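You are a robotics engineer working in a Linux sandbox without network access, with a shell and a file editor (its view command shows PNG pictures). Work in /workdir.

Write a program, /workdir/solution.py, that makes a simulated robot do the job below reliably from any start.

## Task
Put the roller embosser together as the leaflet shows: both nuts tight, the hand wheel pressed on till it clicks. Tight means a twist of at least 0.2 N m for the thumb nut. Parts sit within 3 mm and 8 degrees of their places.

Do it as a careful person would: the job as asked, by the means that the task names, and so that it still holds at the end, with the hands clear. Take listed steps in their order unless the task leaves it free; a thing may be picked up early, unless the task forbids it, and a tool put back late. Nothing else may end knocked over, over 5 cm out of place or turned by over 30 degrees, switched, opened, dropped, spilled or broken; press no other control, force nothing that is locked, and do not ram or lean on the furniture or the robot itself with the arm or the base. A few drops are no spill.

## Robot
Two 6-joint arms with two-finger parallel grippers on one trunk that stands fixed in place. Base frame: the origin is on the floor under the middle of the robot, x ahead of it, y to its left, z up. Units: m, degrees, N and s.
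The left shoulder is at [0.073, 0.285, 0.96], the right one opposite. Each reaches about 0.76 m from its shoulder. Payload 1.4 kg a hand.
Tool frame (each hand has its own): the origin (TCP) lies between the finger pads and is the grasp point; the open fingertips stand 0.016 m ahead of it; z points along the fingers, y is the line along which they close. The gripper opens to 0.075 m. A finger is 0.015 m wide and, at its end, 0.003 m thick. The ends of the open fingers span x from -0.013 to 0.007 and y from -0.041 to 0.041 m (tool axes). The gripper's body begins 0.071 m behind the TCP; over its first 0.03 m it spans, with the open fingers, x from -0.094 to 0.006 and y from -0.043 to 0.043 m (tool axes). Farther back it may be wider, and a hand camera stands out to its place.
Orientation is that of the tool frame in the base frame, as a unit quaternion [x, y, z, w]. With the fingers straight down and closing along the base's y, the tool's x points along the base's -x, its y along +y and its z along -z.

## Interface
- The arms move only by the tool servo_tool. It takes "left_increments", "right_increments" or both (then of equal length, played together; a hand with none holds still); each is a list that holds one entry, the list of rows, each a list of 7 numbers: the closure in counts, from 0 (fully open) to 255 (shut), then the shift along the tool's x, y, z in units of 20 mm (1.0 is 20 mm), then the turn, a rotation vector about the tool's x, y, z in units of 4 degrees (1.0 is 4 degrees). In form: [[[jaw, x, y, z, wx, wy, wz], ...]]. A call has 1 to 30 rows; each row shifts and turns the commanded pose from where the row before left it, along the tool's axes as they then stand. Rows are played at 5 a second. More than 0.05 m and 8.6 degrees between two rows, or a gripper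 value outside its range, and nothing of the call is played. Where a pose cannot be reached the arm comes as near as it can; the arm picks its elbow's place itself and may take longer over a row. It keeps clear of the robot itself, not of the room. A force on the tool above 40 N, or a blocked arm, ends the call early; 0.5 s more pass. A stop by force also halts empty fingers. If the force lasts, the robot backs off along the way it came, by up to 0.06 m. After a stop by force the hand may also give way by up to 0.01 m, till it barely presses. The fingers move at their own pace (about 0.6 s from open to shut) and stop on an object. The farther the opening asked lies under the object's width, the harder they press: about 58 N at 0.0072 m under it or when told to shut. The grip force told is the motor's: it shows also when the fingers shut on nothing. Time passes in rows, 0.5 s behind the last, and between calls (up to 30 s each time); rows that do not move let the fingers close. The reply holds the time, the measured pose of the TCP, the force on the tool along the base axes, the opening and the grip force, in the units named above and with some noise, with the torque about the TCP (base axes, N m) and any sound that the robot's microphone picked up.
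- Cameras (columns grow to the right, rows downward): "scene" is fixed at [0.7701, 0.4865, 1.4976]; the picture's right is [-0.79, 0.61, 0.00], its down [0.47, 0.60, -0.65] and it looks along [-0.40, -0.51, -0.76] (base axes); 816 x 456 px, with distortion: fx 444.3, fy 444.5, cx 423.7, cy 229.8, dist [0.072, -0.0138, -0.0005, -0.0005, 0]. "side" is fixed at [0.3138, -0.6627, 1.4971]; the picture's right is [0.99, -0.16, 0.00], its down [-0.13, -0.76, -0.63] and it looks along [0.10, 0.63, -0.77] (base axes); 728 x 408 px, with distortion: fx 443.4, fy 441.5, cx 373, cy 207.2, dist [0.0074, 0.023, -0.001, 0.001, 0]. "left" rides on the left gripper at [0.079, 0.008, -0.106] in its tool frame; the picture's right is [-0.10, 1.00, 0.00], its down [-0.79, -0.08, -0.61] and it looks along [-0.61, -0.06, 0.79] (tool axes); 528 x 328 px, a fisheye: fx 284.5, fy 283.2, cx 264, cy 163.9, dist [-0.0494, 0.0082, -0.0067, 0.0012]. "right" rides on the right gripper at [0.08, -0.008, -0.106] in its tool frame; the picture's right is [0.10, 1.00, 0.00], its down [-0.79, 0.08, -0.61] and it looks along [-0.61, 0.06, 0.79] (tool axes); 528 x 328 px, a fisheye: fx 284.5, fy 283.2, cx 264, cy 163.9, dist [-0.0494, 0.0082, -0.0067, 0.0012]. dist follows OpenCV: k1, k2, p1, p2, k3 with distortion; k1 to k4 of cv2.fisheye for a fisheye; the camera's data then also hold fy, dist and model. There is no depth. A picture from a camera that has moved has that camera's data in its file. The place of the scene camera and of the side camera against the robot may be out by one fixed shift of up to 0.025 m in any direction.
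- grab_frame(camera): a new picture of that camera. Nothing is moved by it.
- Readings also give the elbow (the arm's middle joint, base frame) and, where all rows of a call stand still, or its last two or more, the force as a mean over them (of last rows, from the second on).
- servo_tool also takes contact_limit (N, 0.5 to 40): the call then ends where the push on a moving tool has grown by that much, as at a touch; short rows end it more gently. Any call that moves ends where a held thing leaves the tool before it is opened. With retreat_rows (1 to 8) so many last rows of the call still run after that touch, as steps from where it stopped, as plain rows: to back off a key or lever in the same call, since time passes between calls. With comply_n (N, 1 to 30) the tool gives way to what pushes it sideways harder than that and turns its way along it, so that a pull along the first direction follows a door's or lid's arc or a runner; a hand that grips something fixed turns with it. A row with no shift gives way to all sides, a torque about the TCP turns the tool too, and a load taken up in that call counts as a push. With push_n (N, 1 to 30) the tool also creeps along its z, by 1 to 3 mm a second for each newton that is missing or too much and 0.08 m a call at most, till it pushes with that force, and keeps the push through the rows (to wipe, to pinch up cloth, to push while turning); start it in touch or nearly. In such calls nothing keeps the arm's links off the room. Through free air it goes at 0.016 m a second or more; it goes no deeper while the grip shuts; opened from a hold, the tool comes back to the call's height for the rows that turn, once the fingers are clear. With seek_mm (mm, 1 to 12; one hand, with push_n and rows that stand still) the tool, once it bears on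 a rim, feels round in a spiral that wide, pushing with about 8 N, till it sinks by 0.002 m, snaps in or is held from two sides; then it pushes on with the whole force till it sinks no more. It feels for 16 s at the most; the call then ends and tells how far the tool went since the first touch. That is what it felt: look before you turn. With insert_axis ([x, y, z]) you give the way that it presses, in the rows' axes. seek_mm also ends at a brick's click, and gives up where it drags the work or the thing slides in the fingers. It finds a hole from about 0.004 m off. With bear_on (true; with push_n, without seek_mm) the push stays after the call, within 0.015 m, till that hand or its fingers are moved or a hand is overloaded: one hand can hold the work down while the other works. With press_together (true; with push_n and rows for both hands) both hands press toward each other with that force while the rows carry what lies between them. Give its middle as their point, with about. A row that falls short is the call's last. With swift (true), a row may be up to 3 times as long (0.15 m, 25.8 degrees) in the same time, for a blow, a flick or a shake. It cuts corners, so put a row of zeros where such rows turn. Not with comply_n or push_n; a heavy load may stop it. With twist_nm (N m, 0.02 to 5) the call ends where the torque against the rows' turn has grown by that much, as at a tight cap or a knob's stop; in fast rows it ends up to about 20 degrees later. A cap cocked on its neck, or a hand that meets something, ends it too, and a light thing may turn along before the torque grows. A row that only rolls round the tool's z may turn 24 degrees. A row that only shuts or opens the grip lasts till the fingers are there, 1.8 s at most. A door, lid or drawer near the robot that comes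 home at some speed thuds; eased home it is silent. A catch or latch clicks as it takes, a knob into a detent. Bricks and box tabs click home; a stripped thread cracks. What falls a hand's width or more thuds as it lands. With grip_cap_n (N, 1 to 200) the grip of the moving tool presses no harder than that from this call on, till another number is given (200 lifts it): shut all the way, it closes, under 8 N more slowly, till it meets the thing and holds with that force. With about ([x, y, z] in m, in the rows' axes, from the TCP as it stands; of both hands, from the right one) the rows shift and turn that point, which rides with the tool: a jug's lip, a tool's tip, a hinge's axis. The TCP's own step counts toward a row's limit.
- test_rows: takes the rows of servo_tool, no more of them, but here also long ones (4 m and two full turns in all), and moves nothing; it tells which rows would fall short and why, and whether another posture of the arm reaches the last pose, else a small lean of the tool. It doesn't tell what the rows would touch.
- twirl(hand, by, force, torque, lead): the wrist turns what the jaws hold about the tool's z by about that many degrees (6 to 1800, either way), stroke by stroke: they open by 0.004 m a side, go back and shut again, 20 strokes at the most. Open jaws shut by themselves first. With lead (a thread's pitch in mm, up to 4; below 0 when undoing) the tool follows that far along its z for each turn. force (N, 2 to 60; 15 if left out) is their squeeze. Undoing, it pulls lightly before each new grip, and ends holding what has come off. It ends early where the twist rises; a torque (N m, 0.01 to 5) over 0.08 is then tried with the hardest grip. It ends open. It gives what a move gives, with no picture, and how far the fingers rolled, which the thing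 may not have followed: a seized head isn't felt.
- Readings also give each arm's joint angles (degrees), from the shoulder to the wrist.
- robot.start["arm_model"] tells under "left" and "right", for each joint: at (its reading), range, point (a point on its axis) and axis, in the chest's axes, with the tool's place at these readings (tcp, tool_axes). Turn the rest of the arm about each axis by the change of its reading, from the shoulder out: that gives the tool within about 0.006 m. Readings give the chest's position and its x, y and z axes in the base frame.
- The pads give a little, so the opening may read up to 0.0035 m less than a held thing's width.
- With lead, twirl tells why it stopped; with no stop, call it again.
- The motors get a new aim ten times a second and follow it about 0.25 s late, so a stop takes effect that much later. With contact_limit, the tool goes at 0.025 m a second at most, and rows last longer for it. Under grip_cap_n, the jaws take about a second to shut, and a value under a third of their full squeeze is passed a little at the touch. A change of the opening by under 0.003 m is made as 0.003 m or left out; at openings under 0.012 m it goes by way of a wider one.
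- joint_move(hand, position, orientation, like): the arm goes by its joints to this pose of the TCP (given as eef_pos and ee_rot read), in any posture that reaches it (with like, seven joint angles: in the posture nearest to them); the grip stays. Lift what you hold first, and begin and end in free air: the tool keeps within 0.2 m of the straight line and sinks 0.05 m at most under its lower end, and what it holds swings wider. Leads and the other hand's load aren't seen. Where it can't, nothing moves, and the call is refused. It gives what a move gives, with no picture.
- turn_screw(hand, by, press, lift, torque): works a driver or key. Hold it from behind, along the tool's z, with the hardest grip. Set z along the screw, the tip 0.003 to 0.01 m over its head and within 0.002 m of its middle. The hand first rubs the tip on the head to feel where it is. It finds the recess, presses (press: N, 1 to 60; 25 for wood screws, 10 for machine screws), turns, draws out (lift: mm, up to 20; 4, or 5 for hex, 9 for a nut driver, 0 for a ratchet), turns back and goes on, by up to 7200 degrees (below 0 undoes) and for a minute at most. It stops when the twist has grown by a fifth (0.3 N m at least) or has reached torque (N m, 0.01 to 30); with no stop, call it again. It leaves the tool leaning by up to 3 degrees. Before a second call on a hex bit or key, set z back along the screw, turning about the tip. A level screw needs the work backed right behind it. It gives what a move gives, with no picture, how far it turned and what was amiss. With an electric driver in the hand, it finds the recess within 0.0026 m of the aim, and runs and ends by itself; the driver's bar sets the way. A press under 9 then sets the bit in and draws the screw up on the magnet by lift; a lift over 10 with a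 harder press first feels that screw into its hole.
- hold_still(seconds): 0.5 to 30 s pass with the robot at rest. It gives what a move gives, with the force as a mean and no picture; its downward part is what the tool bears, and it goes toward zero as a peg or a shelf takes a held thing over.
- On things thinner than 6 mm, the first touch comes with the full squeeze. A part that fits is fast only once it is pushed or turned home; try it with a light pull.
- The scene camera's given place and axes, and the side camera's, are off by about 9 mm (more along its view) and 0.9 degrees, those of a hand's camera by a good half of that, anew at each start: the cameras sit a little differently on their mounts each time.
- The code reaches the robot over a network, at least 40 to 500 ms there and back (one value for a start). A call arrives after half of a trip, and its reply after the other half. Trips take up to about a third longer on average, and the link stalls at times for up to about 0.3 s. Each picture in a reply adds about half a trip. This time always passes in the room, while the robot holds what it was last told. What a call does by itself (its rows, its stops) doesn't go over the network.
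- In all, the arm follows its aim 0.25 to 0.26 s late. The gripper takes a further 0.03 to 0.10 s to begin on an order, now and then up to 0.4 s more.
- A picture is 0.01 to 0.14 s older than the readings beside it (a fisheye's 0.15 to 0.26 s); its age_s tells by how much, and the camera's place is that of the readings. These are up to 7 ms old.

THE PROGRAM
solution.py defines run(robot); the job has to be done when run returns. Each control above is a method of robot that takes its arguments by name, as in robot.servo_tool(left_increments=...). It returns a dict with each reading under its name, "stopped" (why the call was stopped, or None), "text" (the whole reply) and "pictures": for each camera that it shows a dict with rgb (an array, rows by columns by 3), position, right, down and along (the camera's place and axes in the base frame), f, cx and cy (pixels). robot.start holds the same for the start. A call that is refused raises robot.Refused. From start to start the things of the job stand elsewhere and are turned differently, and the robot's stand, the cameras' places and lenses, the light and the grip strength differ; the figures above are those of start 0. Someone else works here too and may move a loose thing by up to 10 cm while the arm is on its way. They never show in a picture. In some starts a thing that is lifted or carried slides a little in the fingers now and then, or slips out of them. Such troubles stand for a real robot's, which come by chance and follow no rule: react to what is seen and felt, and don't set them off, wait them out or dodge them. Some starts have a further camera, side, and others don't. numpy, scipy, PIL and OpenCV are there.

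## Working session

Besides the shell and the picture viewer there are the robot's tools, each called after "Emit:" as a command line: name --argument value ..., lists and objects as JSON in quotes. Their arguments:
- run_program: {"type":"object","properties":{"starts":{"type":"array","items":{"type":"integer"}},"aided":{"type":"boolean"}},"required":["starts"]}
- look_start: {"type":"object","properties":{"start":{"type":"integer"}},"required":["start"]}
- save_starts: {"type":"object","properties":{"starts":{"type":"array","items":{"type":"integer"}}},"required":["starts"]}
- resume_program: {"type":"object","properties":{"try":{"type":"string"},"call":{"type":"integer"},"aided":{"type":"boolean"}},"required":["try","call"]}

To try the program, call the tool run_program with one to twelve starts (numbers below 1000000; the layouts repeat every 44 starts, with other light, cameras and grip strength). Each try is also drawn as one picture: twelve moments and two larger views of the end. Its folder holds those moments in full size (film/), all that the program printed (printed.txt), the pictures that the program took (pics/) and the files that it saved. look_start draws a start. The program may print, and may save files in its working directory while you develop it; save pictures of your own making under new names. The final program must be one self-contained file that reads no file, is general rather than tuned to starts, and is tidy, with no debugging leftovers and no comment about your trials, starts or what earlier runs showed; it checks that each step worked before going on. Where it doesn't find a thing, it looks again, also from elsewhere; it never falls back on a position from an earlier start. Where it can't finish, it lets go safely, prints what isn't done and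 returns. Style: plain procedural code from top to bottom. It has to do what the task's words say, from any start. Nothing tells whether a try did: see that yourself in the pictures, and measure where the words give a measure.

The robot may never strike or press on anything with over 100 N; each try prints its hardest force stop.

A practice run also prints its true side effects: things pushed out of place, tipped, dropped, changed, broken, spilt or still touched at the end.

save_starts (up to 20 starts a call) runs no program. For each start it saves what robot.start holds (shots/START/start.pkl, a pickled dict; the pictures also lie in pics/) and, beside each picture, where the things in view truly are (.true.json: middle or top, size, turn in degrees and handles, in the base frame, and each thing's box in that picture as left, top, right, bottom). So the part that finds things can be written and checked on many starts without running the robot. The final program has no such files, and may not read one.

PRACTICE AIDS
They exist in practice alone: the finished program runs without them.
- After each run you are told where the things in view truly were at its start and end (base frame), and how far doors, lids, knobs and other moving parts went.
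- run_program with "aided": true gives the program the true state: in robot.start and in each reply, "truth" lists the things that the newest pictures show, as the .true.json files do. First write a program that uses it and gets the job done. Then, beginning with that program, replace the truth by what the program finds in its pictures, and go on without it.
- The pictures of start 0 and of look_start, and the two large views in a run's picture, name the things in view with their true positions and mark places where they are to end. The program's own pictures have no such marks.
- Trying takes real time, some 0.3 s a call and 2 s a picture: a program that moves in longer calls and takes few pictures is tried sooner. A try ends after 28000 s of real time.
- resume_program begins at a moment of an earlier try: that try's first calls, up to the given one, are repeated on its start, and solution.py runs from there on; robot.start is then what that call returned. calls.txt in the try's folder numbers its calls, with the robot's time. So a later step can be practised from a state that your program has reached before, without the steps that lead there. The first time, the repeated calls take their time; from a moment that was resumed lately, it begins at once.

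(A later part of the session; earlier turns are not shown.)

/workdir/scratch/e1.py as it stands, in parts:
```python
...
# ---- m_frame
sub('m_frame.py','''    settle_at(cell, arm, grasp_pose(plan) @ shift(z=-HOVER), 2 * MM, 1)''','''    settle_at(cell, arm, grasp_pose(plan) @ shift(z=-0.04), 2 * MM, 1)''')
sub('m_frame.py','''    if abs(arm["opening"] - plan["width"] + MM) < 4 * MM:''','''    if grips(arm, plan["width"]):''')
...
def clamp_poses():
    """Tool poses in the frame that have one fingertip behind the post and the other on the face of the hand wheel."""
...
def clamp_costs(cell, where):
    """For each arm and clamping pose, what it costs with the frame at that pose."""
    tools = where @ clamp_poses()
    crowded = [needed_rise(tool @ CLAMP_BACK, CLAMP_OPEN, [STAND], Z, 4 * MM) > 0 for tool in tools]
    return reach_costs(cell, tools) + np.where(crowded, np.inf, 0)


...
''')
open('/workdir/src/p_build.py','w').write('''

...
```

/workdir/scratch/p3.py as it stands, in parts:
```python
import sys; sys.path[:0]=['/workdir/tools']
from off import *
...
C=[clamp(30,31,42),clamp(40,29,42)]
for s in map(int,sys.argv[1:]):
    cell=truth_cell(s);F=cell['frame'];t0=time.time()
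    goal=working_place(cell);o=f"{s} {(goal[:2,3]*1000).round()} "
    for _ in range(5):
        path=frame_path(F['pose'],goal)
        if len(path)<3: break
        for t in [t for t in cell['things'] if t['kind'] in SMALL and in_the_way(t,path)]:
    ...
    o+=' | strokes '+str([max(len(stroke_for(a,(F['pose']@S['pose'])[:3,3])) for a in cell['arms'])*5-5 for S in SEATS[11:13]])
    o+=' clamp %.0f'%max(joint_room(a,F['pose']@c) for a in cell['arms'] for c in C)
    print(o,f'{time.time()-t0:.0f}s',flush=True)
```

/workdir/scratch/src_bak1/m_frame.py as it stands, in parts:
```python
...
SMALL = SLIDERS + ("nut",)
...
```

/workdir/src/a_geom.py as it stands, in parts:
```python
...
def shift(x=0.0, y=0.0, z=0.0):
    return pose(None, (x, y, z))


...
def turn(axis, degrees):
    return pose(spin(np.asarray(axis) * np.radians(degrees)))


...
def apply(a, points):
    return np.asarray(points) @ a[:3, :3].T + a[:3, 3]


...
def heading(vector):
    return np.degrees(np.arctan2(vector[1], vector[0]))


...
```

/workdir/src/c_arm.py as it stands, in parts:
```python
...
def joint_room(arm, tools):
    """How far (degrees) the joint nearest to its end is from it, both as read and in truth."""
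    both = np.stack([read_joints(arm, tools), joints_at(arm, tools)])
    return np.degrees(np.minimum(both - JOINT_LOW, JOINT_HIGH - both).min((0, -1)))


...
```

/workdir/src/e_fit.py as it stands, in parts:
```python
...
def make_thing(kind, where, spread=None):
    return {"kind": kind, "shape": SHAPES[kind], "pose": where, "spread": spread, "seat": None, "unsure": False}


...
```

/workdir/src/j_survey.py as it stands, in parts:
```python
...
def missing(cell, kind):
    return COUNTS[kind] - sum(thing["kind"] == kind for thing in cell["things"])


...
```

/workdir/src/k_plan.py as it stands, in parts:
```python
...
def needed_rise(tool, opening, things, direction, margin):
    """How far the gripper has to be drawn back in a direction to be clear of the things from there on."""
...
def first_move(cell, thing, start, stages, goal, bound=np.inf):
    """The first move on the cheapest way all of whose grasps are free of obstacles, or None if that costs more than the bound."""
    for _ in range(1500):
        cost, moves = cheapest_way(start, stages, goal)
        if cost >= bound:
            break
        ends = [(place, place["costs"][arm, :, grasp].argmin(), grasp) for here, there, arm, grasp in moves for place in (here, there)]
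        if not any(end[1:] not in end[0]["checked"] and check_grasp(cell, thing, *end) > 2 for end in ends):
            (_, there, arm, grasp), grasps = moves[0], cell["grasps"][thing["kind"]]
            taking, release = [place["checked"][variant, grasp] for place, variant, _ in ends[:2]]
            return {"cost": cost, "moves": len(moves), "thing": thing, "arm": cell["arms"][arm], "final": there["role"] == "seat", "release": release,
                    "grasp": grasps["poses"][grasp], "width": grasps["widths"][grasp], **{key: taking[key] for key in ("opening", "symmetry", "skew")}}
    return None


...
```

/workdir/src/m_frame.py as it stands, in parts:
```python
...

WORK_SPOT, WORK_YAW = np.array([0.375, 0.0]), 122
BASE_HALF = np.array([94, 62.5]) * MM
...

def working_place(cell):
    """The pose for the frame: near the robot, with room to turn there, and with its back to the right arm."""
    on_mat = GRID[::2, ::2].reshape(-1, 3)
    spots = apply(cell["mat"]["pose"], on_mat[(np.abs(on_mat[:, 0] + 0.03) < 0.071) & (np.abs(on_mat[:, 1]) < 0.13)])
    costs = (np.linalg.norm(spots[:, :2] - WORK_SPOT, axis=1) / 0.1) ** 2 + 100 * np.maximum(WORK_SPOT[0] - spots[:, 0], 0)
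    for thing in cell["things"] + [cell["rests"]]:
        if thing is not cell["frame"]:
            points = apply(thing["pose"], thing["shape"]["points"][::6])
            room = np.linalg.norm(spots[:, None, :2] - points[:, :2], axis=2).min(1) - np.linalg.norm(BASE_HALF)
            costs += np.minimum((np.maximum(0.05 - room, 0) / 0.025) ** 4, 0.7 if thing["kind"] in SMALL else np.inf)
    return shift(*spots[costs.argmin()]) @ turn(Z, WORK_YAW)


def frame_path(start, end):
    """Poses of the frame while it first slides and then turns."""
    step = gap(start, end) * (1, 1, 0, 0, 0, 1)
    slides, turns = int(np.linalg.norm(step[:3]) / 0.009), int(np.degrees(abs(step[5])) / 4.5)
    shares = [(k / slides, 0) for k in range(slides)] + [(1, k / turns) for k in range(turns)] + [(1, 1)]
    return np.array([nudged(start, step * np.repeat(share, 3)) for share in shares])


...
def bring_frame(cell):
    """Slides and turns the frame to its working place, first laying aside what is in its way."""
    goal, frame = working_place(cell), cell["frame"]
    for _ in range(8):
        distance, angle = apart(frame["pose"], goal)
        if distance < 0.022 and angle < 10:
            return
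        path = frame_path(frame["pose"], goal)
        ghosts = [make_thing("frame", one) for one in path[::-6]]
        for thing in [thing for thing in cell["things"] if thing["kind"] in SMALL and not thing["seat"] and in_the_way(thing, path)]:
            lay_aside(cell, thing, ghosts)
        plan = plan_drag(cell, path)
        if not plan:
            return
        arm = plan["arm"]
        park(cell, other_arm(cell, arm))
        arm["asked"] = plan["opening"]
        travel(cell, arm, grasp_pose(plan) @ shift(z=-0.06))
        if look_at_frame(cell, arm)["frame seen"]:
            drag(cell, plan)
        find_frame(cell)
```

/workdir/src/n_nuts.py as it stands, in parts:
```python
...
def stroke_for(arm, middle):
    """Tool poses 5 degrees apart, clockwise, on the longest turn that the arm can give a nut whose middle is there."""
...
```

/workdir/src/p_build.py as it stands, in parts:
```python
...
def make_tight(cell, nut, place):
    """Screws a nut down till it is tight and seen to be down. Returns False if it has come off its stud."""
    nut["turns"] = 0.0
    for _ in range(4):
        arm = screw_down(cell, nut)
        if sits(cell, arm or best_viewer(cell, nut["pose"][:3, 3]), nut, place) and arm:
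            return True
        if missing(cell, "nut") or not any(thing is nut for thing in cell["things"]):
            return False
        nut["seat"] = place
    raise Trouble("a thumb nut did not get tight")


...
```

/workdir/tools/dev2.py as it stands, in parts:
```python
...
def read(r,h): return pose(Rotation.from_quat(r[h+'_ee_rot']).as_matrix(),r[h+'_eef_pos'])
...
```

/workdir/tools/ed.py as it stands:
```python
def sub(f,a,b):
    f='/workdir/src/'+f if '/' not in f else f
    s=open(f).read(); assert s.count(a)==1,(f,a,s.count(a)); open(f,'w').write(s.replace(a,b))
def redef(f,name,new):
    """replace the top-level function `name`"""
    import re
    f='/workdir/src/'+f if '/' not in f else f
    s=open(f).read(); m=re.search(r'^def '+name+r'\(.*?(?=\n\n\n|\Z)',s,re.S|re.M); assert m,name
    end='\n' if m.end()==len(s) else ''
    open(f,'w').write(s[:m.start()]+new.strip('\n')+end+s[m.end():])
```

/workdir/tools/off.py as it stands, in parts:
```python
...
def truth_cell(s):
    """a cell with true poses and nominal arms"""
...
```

```bash
cd /workdir && python3 - <<'EOF'
import sys; sys.path[:0]=['/workdir/tools']
from ed import *
sub('p_build.py','''        if missing(cell, "nut") or not any(''','''        if not any(''')
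s=open('scratch/p3.py').read()
s=s.replace("for s in map(int,sys.argv[1:]):","WORK_SPOT[0]=float(os.environ.get('WX',WORK_SPOT[0]));WORK_YAW=float(os.environ.get('WY',WORK_YAW))\nfor s in map(int,sys.argv[1:]):")
s=s.replace("""o+=' clamp %.0f'%max(joint_room(a,F['pose']@c) for a in cell['arms'] for c in C)""","""o+=' clamp '+str(clamp_costs(cell,F['pose']).min(0).round())""")
open('scratch/p3.py','w').write(s)
EOF
export OMP_NUM_THREADS=1 OPENBLAS_NUM_THREADS=1
(WX=0.375 python3 scratch/p3.py 5 7 8 11 12 19 > scratch/o1.txt 2>&1 &  WX=0.405 python3 scratch/p3.py 5 7 8 11 12 19 > scratch/o2.txt 2>&1; wait); cat scratch/o1.txt scratch/o2.txt
cat > scratch/c1.py <<'EOF'
import sys; sys.path[:0]=['/workdir/tools']
from off import *
cell=truth_cell(5)
np.set_printoptions(precision=0)
for yaw in (100,110,122,135):
  for x in (.38,.39,.40,.41,.42,.44):
    o=f'{yaw} {x} '
    for y in (-.08,0,.08):
        F=shift(x,y,.749)@turn(Z,yaw)
        o+=str(clamp_costs(cell,F).ravel())+' '+str([max(len(stroke_for(a,(F@S['pose'])[:3,3])) for a in cell['arms'])*5-5 for S in SEATS[11:13]])+'  '
    print(o)
F=shift(.42,0,.749)@turn(Z,122)
things=[make_thing('frame',F)]+[make_thing(s['kind'],F@s['pose']) for s in SEATS]
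for c in clamp_poses():
    t=F@c
    print([max(m for m in range(-3,10) if needed_rise(tool,CLAMP_OPEN,things+[make_thing('ground',shift(.4,0,.749))],d,m*MM)<=0) for tool,d in((t,-t[:3,2]),(t@CLAMP_BACK,Z))],
          [ (th['kind']) for th in things if needed_rise(t,.0375,[th],-t[:3,2],-.5*MM)>0])
EOF
python3 scratch/c1.py
```

```text
5 [382.  80.] aside double 5 l45/45 2s | haR18 haR24 ruL20 doR5 doL6 flL18 haR12 haL15 paR10 paR17 brL11 nuR13 nuR16 feR23 whR22 | strokes [180, 180] clamp [inf inf inf] 2s
7 [377.  37.] l32/32 0s | haR19 haR16 ruL20 doR5 doL20 flL18 haR10 haR13 paR8 paR10 brL10 nuR11 nuR11 feR13 whR16 | strokes [180, 180] clamp [inf inf inf] 2s
8 [382. -62.] r25/25 0s | haR16 haR13 ruL21 doR5 doR34~~ flL21 haR10 haR11 paR11 paR21 brL14 nuR10 nuR10 feR13 whR15 | strokes [180, 180] clamp [inf inf inf] 4s
11 [406.  38.] l18/18 0s | haR16 haR23 ruL21 doR6 doL7 flL18 haR10 haR13 paR8 paR44~ brL8 nuR13 nuR13 feR22 whR16 | strokes [180, 180] clamp [ 7.  9. 13.] 3s
12 [450.  52.] aside double 5 l42/52 l11/11 2s | haR19 haR30 ruL21 doR6 doR12 flL18 haR11 haR16 paR11 paR16 brL34 nuR21 nuR26 feR116* whR19 | strokes [135, 180] clamp [ 7.  9. 13.] 3s
19 [378.  80.] l16/16 0s | haR17 haR24 ruL20 doR9 doR38~~ flL18 haR12 haR68* paL49~~ paR87* brL6 nuR13 nuR11 feR23 whR70* | strokes [180, 180] clamp [inf inf inf] 9s
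5 [470.  80.] l36/36 0s | haR22 haR34 ruL21 doR10 doL14 flL18 haR15 haL15 paR14 paR22 brL11 nuR29 nuR24 feR72* whR24 | strokes [115, 180] clamp [ 8.  9. 13.] 4s
7 [409.  36.] aside double 15 r32/32 3s | haR19 haR24 ruL21 doR4 doR6 flL18 haR10 haR13 paR9 paR10 brL10 nuR12 nuR11 feR22 whR17 | strokes [180, 180] clamp [ 7.  9. 13.] 2s
8 [430. -46.] r20/20 0s | haR17 haR13 ruL22 doR5 doL40~~ flL23 haR10 haR11 paR11 paR21 brL14 nuR11 nuR10 feR13 whR15 | strokes [180, 180] clamp [ 7.  9. 12.] 4s
11 [414.  38.] l18/18 0s | haR16 haR23 ruL21 doR6 doL7 flL18 haR11 haR13 paR9 paR44~ brL8 nuR13 nuR13 feR22 whR16 | strokes [180, 180] clamp [ 7.  9. 13.] 3s
12 [450.  52.] aside double 5 l42/52 l11/11 2s | haR19 haR30 ruL21 doR6 doR12 flL18 haR11 haR16 paR11 paR16 brL34 nuR21 nuR26 feR116* whR19 | strokes [135, 180] clamp [ 7.  9. 13.] 3s
19 [386.  80.] l17/17 0s | haR17 haR25 ruL20 doR10 doR47~~ flL18 haR13 haR66* paL50~~ paR87* brL6 nuR13 nuR12 feR23 whR71* | strokes [180, 180] clamp [inf inf inf] 10s
100 0.38 [ 9. 10. 13. inf inf inf] [180, 180]  [inf inf 25. inf inf inf] [180, 180]  [inf inf inf inf inf inf] [180, 180]  
100 0.39 [12. 12. 14. inf inf inf] [180, 180]  [inf inf inf inf inf inf] [180, 180]  [inf inf inf inf inf inf] [180, 180]  
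100 0.4 [15. 14. 16. inf inf inf] [180, 180]  [inf inf inf inf inf inf] [180, 180]  [inf inf inf inf inf inf] [180, 180]  
100 0.41 [19. 18. 20. inf inf inf] [180, 180]  [inf inf inf inf inf inf] [180, 180]  [inf inf inf inf inf inf] [180, 180]  
100 0.42 [inf 23. 24. inf inf inf] [180, 180]  [inf inf inf inf inf inf] [180, 180]  [inf inf inf inf inf inf] [180, 180]  
100 0.44 [inf inf inf inf inf inf] [180, 180]  [inf inf inf inf inf inf] [180, 180]  [inf inf inf inf inf inf] [165, 180]  
110 0.38 [ 7. inf inf inf inf inf] [180, 180]  [ 7. inf inf inf inf inf] [180, 180]  [14. inf inf inf inf inf] [180, 180]  
110 0.39 [ 7.  9. inf inf inf inf] [180, 180]  [ 7.  9. inf inf inf inf] [180, 180]  [19. 15. inf inf inf inf] [180, 180]  
110 0.4 [ 7.  9. 13. inf inf inf] [180, 180]  [ 7.  9. 13. inf inf inf] [180, 180]  [inf 21. 18. inf inf inf] [180, 180]  
110 0.41 [ 7.  9. 13. inf inf inf] [180, 180]  [ 7.  9. 13. inf inf inf] [180, 180]  [inf inf 24. inf inf inf] [180, 180]  
110 0.42 [ 7.  9. 13. inf inf inf] [180, 180]  [ 8.  9. 13. inf inf inf] [180, 180]  [inf inf inf inf inf inf] [180, 180]  
110 0.44 [ 7.  9. 13. inf inf inf] [180, 180]  [12. 12. 14. inf inf inf] [180, 180]  [inf inf inf inf inf inf] [150, 180]  
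122 0.38 [inf inf inf inf inf inf] [180, 180]  [inf inf inf inf inf inf] [180, 180]  [inf inf inf inf inf inf] [180, 180]  
122 0.39 [ 6. inf inf inf inf inf] [180, 180]  [ 7. inf inf inf inf inf] [180, 180]  [ 7. inf inf inf inf inf] [180, 180]  
122 0.4 [ 6.  9. inf inf inf inf] [180, 180]  [ 7.  9. inf inf inf inf] [180, 180]  [ 7.  9. inf inf inf inf] [180, 180]  
122 0.41 [ 7.  9. 12. inf inf inf] [180, 180]  [ 7.  9. 12. inf inf inf] [180, 180]  [ 7.  9. 13. inf inf inf] [180, 180]  
122 0.42 [ 7.  9. 12. inf inf inf] [180, 180]  [ 7.  9. 12. inf inf inf] [180, 180]  [ 7.  9. 13. inf inf inf] [160, 180]  
122 0.44 [ 7.  9. 12. inf inf inf] [180, 180]  [ 7.  9. 13. inf inf inf] [180, 180]  [ 7.  9. 13. inf inf inf] [150, 180]  
135 0.38 [inf inf inf inf inf inf] [180, 180]  [inf inf inf inf inf inf] [180, 180]  [inf inf inf inf inf inf] [180, 180]  
135 0.39 [ 6. inf inf inf inf inf] [180, 180]  [ 6. inf inf inf inf inf] [180, 180]  [ 6. inf inf inf inf inf] [180, 180]  
135 0.4 [ 6.  8. inf inf inf inf] [180, 180]  [ 6.  8. inf inf inf inf] [180, 180]  [ 6.  8. inf inf inf inf] [180, 180]  
135 0.41 [ 6.  8. 12. inf inf inf] [180, 180]  [ 6.  8. 12. inf inf inf] [180, 180]  [ 6.  9. 12. inf inf inf] [170, 180]  
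135 0.42 [ 6.  8. 12. inf inf inf] [180, 180]  [ 6.  8. 12. inf inf inf] [180, 180]  [ 6.  9. 12. inf inf inf] [155, 180]  
135 0.44 [ 6.  8. 12. inf inf inf] [180, 180]  [ 6.  8. 12. inf inf inf] [150, 180]  [ 7.  9. 12. inf inf inf] [145, 180]  
[5, 6] ['half', 'double']
[4, 5] ['double']
[4, 6] ['double']
```

```bash
cd /workdir && python3 - <<'EOF'
import sys; sys.path[:0]=['/workdir/tools']
from ed import *
redef('m_frame.py','working_place','''
def clamp_fits(cell, where, spare):
    """Whether the hand wheel can be pressed with the frame at this pose or that much nearer to the robot."""
    return all(clamp_costs(cell, shift(-nearer) @ where).min() < 20 for nearer in (0, spare))


def working_place(cell):
    """The pose for the frame: near the robot, with room to turn there, and with its back to the right arm."""
    on_mat = GRID[::2, ::2].reshape(-1, 3)
    spots = apply(cell["mat"]["pose"], on_mat[(np.abs(on_mat[:, 0] + 0.025) < 0.076) & (np.abs(on_mat[:, 1]) < 0.13)])
    costs = (((spots[:, :2] - WORK_SPOT) / (0.06, 0.1)) ** 2).sum(1)
    for thing in cell["things"] + [cell["rests"]]:
        if thing is not cell["frame"] and not thing["seat"]:
            points = apply(thing["pose"], thing["shape"]["points"][::6])
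            room = np.linalg.norm(spots[:, None, :2] - points[:, :2], axis=2).min(1) - np.linalg.norm(BASE_HALF)
            costs += np.minimum((np.maximum(0.05 - room, 0) / 0.025) ** 4, 0.7 if thing["kind"] in SMALL else np.inf)
    places = [shift(*spots[k]) @ turn(Z, yaw) for k in np.argsort(costs) for yaw in WORK_YAWS if spots[k, 0] > WORK_SPOT[0]]
    return next((place for place in places if clamp_fits(cell, place, 0.015)), places[0])
''')
sub('m_frame.py','WORK_SPOT, WORK_YAW = np.array([0.375, 0.0]), 122','WORK_SPOT, WORK_YAWS = np.array([0.385, 0.0]), (122, 114)')
sub('m_frame.py','''    slides, turns = int(np.linalg.norm(step[:3]) / 0.009), int(np.degrees(abs(step[5])) / 4.5)''','''    slides, turns = int(np.linalg.norm(step[:3]) / 0.009) + 1, int(np.degrees(abs(step[5])) / 4.5) + 1''')
sub('m_frame.py','''        if distance < 0.022 and angle < 10:''','''        if distance < 0.022 and angle < 10 and clamp_fits(cell, frame["pose"], 0.006):''')
s=open('scratch/p3.py').read()
s=s.replace("WORK_SPOT[0]=float(os.environ.get('WX',WORK_SPOT[0]));WORK_YAW=float(os.environ.get('WY',WORK_YAW))\n","")
s=s.replace("""{(goal[:2,3]*1000).round()} ""","""{(goal[:2,3]*1000).round()} {heading(goal[:,0]):.0f} """).replace("if len(path)<3","if len(path)<4")
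open('scratch/p3.py','w').write(s)
EOF
export OMP_NUM_THREADS=1 OPENBLAS_NUM_THREADS=1
(python3 scratch/p3.py $(seq 0 2 43) > scratch/o1.txt 2>&1 &  python3 scratch/p3.py $(seq 1 2 43) > scratch/o2.txt 2>&1; wait); sort -n scratch/o1.txt scratch/o2.txt | sed 's/aside /a/g; s/strokes //' | cut -c1-260
```

```text
    goal=working_place(cell);o=f"{s} {(goal[:2,3]*1000).round()} {heading(goal[:,0]):.0f} "
  File "/workdir/scratch/p3.py", line 9, in <module>
  File "<string>", line 1913, in working_place
0 [400. -20.] 114 r31/31 0s | haR19 haR16 ruL21 doR4 doR44~ flL18 haR10 haR11 paR9 paR10 brL118*~~ nuR10 nuR11 feR22 whR15 | [180, 180] clamp [ 7.  9. 13.] 5s
IndexError: list index out of range
Traceback (most recent call last):
1 [441.  40.] 122 l24/24 0s | haR18 haR25 ruL21 doR21 doR134*~ flL18 haR11 haR16 paR9 paR14 brL15 nuR15 nuR90*~(4s) feR87* whR16 | [145, 180] clamp [ 7.  9. 13.] 10s
2 [424.  11.] 122 r37/37 0s | haR17 haR24 ruL21 doR4 doR8 flL13 haR10 haR12 paR10 paR13 brL10 nuR12 nuR14 feR22 whR15 | [180, 180] clamp [ 7.  9. 13.] 2s
3 [450. -60.] 122 r9/9 0s | haR18 haR36~ ruL37 doR5 doR20~ flL17 haR10 haR10 paR8 paR10 brL207** nuR12 nuR10 feR84* whR15 | [180, 180] clamp [ 7.  9. 12.] 7s
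4 [398.  80.] 114 adouble 4 l31/31 3s | haR19 haR69~~~ ruL21 doR5 doL6 flL18 haR12 haL15 paR9 paL12 brL12 nuR13 nuR14 feR23 whR23 | [180, 180] clamp [ 9.  9. inf] 3s
5 [398.  80.] 114 adouble 5 l47/47 2s | haR18 haR29 ruL21 doR5 doL6 flL18 haR12 haL15 paR10 paR17 brL11 nuR13 nuR18 feR23 whR23 | [180, 180] clamp [ 9.  9. inf] 2s
6 [430.  17.] 122 r32/32 0s | haR19 haR24 ruL21 doR7 doR147*~(5s) flL13 haR11 haR13 paR9 paR10 brL10 nuR13 nuR12 feR16 whR16 | [180, 180] clamp [ 7.  9. 13.] 7s
7 [401.  36.] 114 adouble 15 l32/32 2s | haR19 haR25 ruL21 doR5 doR7 flL18 haR10 haR13 paR8 paR10 brL10 nuR12 nuR11 feR16 whR16 | [180, 180] clamp [ 7.  9. 13.] 2s
8 [398. -54.] 114 r24/24 0s | haR16 haR14 ruL21 doR4 doR37~~ flL21 haR10 haR11 paR11 paR21 brL14 nuR10 nuR10 feR13 whR15 | [180, 180] clamp [ 7.  9. inf] 4s
9 [415.   0.] 122 r23/23 0s | haR16 haR47~ ruL21 doR5 doR7 flL18 haR10 haR12 paR7 paR12 brL122* nuR12 nuR11 feR73* whR15 | [180, 180] clamp [ 7.  9. 12.] 5s
10 [438.  44.] 122 ahalf 15 l40/42 l4/4 4s | haR18 haR24 ruL20 doL12 doR33~ flL18 haR11 haR16 paR9 paR17 brL26 nuR14 nuR28 feR80* whR20 | [145, 180] clamp [ 7.  9. 13.] 3s
11 [406.  38.] 122 l20/20 0s | haR16 haR23 ruL21 doR6 doL7 flL18 haR10 haR13 paR8 paR44~ brL8 nuR13 nuR13 feR22 whR16 | [180, 180] clamp [ 7.  9. 13.] 3s
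12 [450.  52.] 122 adouble 5 l43/54 l13/13 2s | haR19 haR30 ruL21 doR6 doR12 flL18 haR11 haR16 paR11 paR16 brL34 nuR21 nuR26 feR116* whR19 | [135, 180] clamp [ 7.  9. 13.] 3s
13 [404. -47.] 122 adouble 7 r18/18 2s | haR18 haR14 ruL21 doR5 doR10 flL21 haR10 haR11 paR7 paR10 brL23 nuR10 nuR10 feR13 whR15 | [180, 180] clamp [ 7.  9. 12.] 2s
14 [413. 108.] 122 l26/26 0s | haR17 haL23 ruL15 doL7 doR130* flL13 haL13 haL38~ paR12 paR22 brL10 nuR15 nuR21 feR69* whL56 | [180, 180] clamp [ 7.  9. 13.] 6s
15 [398.  80.] 114 r6/6 0s | haR17 haR27 ruL21 doR7 doR50~~ flL18 haR12 haL15 paR10 paL13 brL27~ nuR13 nuR15 feR23 whR23 | [180, 180] clamp [ 9.  9. inf] 3s
16 [386.  30.] 122 l10/10 0s | haR17 haR83* ruL20 doR6 doL61 flL18 haR11 haR64* paR8 paR12 brL9 nuR12 nuR13 feR13 whR17 | [180, 180] clamp [inf inf inf] 9s
17 [429.  -5.] 122 r33/33 0s | haR17 haR15 ruL21 doR5 doL6 flL20 haR10 haR13 paR8 paR12 brL8 nuR12 nuR11 feR22 whR15 | [180, 180] clamp [ 7.  9. 13.] 2s
18 [408. 104.] 122 l44/44 0s | haR17 haR45 ruL20 doR6 doL20~ flL13 haR12 haL13 paR10 paR23 brL7 nuR14 nuR19 feR69* whR28 | [180, 180] clamp [ 7.  9. 13.] 5s
19 [386.  80.] 122 l19/19 0s | haR17 haR25 ruL20 doR10 doR47~~ flL18 haR13 haR66* paL50~~ paR87* brL6 nuR13 nuR12 feR23 whR71* | [180, 180] clamp [inf inf inf] 9s
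21 [386.  80.] 122 adouble 6 l40/40 2s | haR20 haL39~ ruL20 doR6 doL6 flL18 haR13 haR66* paR9 paR83*~ brL11 nuR14 nuR19 feR23 whR71* | [180, 180] clamp [inf inf inf] 7s
23 [398.  80.] 114 l38/38 0s | haR19 haR30 ruL21 doR10 doL25 flL18 haR12 haL15 paR9 paL13 brL10 nuR15 nuR24 feR23 whR23 | [180, 180] clamp [ 9.  9. inf] 3s
25 [386.  -4.] 122 r36/36 0s | haR19 haR15 ruL21 doR8 doR38~~ flL18 haR10 haR65* paR7 paR12 brL6 nuR10 nuR10 feR12 whR15 | [180, 180] clamp [inf inf inf] 5s
27 [386.  30.] 122 adouble 5 l25/25 2s | haR18 haR16 ruL20 doR4 doR21~ flL18 haR11 haR64* paR7 paR36~~ brL7 nuR12 nuR12 feR13 whR17 | [180, 180] clamp [inf inf inf] 5s
29 [420.  79.] 122 l23/23 0s | haR17 haR158*~(8s) ruL21 doR6 doR37 flL13 haR12 haR17 paR10 paR17 brL24 nuR17 nuR23 feR96* whR21 | [160, 180] clamp [ 7.  9. 13.] 11s
31 [435.   5.] 122 adouble 6 l30/30 2s | haR19 haR24 ruL21 doR7 doL6 flL19 haR11 haR12 paR10 paR110*~~ brL26 nuR13 nuR11 feR81* whR15 | [180, 180] clamp [ 7.  9. 13.] 4s
33 [399.  16.] 114 l25/25 0s | haR16 haR46~~ ruL21 doR9 doR132* flL13 haR10 haR13 paR7 paR65* brL14 nuR11 nuR11 feR13 whR16 | [180, 180] clamp [ 7.  9. 13.] 8s
35 [403.  45.] 114 l39/39 0s | haR18 haR26 ruL21 doR14 doR31 flL18 haR10 haR14 paR8 paR16 brL109* nuR12 nuR13 feR23 whR16 | [180, 180] clamp [ 7.  9. 13.] 4s
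37 [409.  89.] 122 l29/29 0s | haR18 haR29 ruL20 doR7 doR13 flL13 haR12 haR17 paR11 paR17 brL19 nuR17 nuR31 feR91* whR23 | [180, 180] clamp [ 7.  9. 13.] 3s
39 [450.  72.] 122 adouble 7 l35/37 l4/4 3s | haR28 haR56~ ruL21 doR7 doR134* flL18 haR15 haR17 paR13 paR17 brL146*~~ nuR21 nuR17 feR160** whR21 | [130, 180] clamp [ 7.  9. 13.] 10s
41 [404.  80.] 122 l12/12 0s | haR19 haR191**(11s) ruL20 doL6 doR13 flL18 haR13 haL40~ paR11 paR17 brL9 nuR14 nuR14 feR23 whR24 | [180, 180] clamp [ 7.  9. 13.] 13s
43 [398. -12.] 114 r10/10 0s | haR19 haR15 ruL21 doR6 doR47 flL19 haR10 haR11 paR7 paR8 brL9 nuR10 nuR10 feR13 whR15 | [180, 180] clamp [ 7.  9. inf] 2s
```

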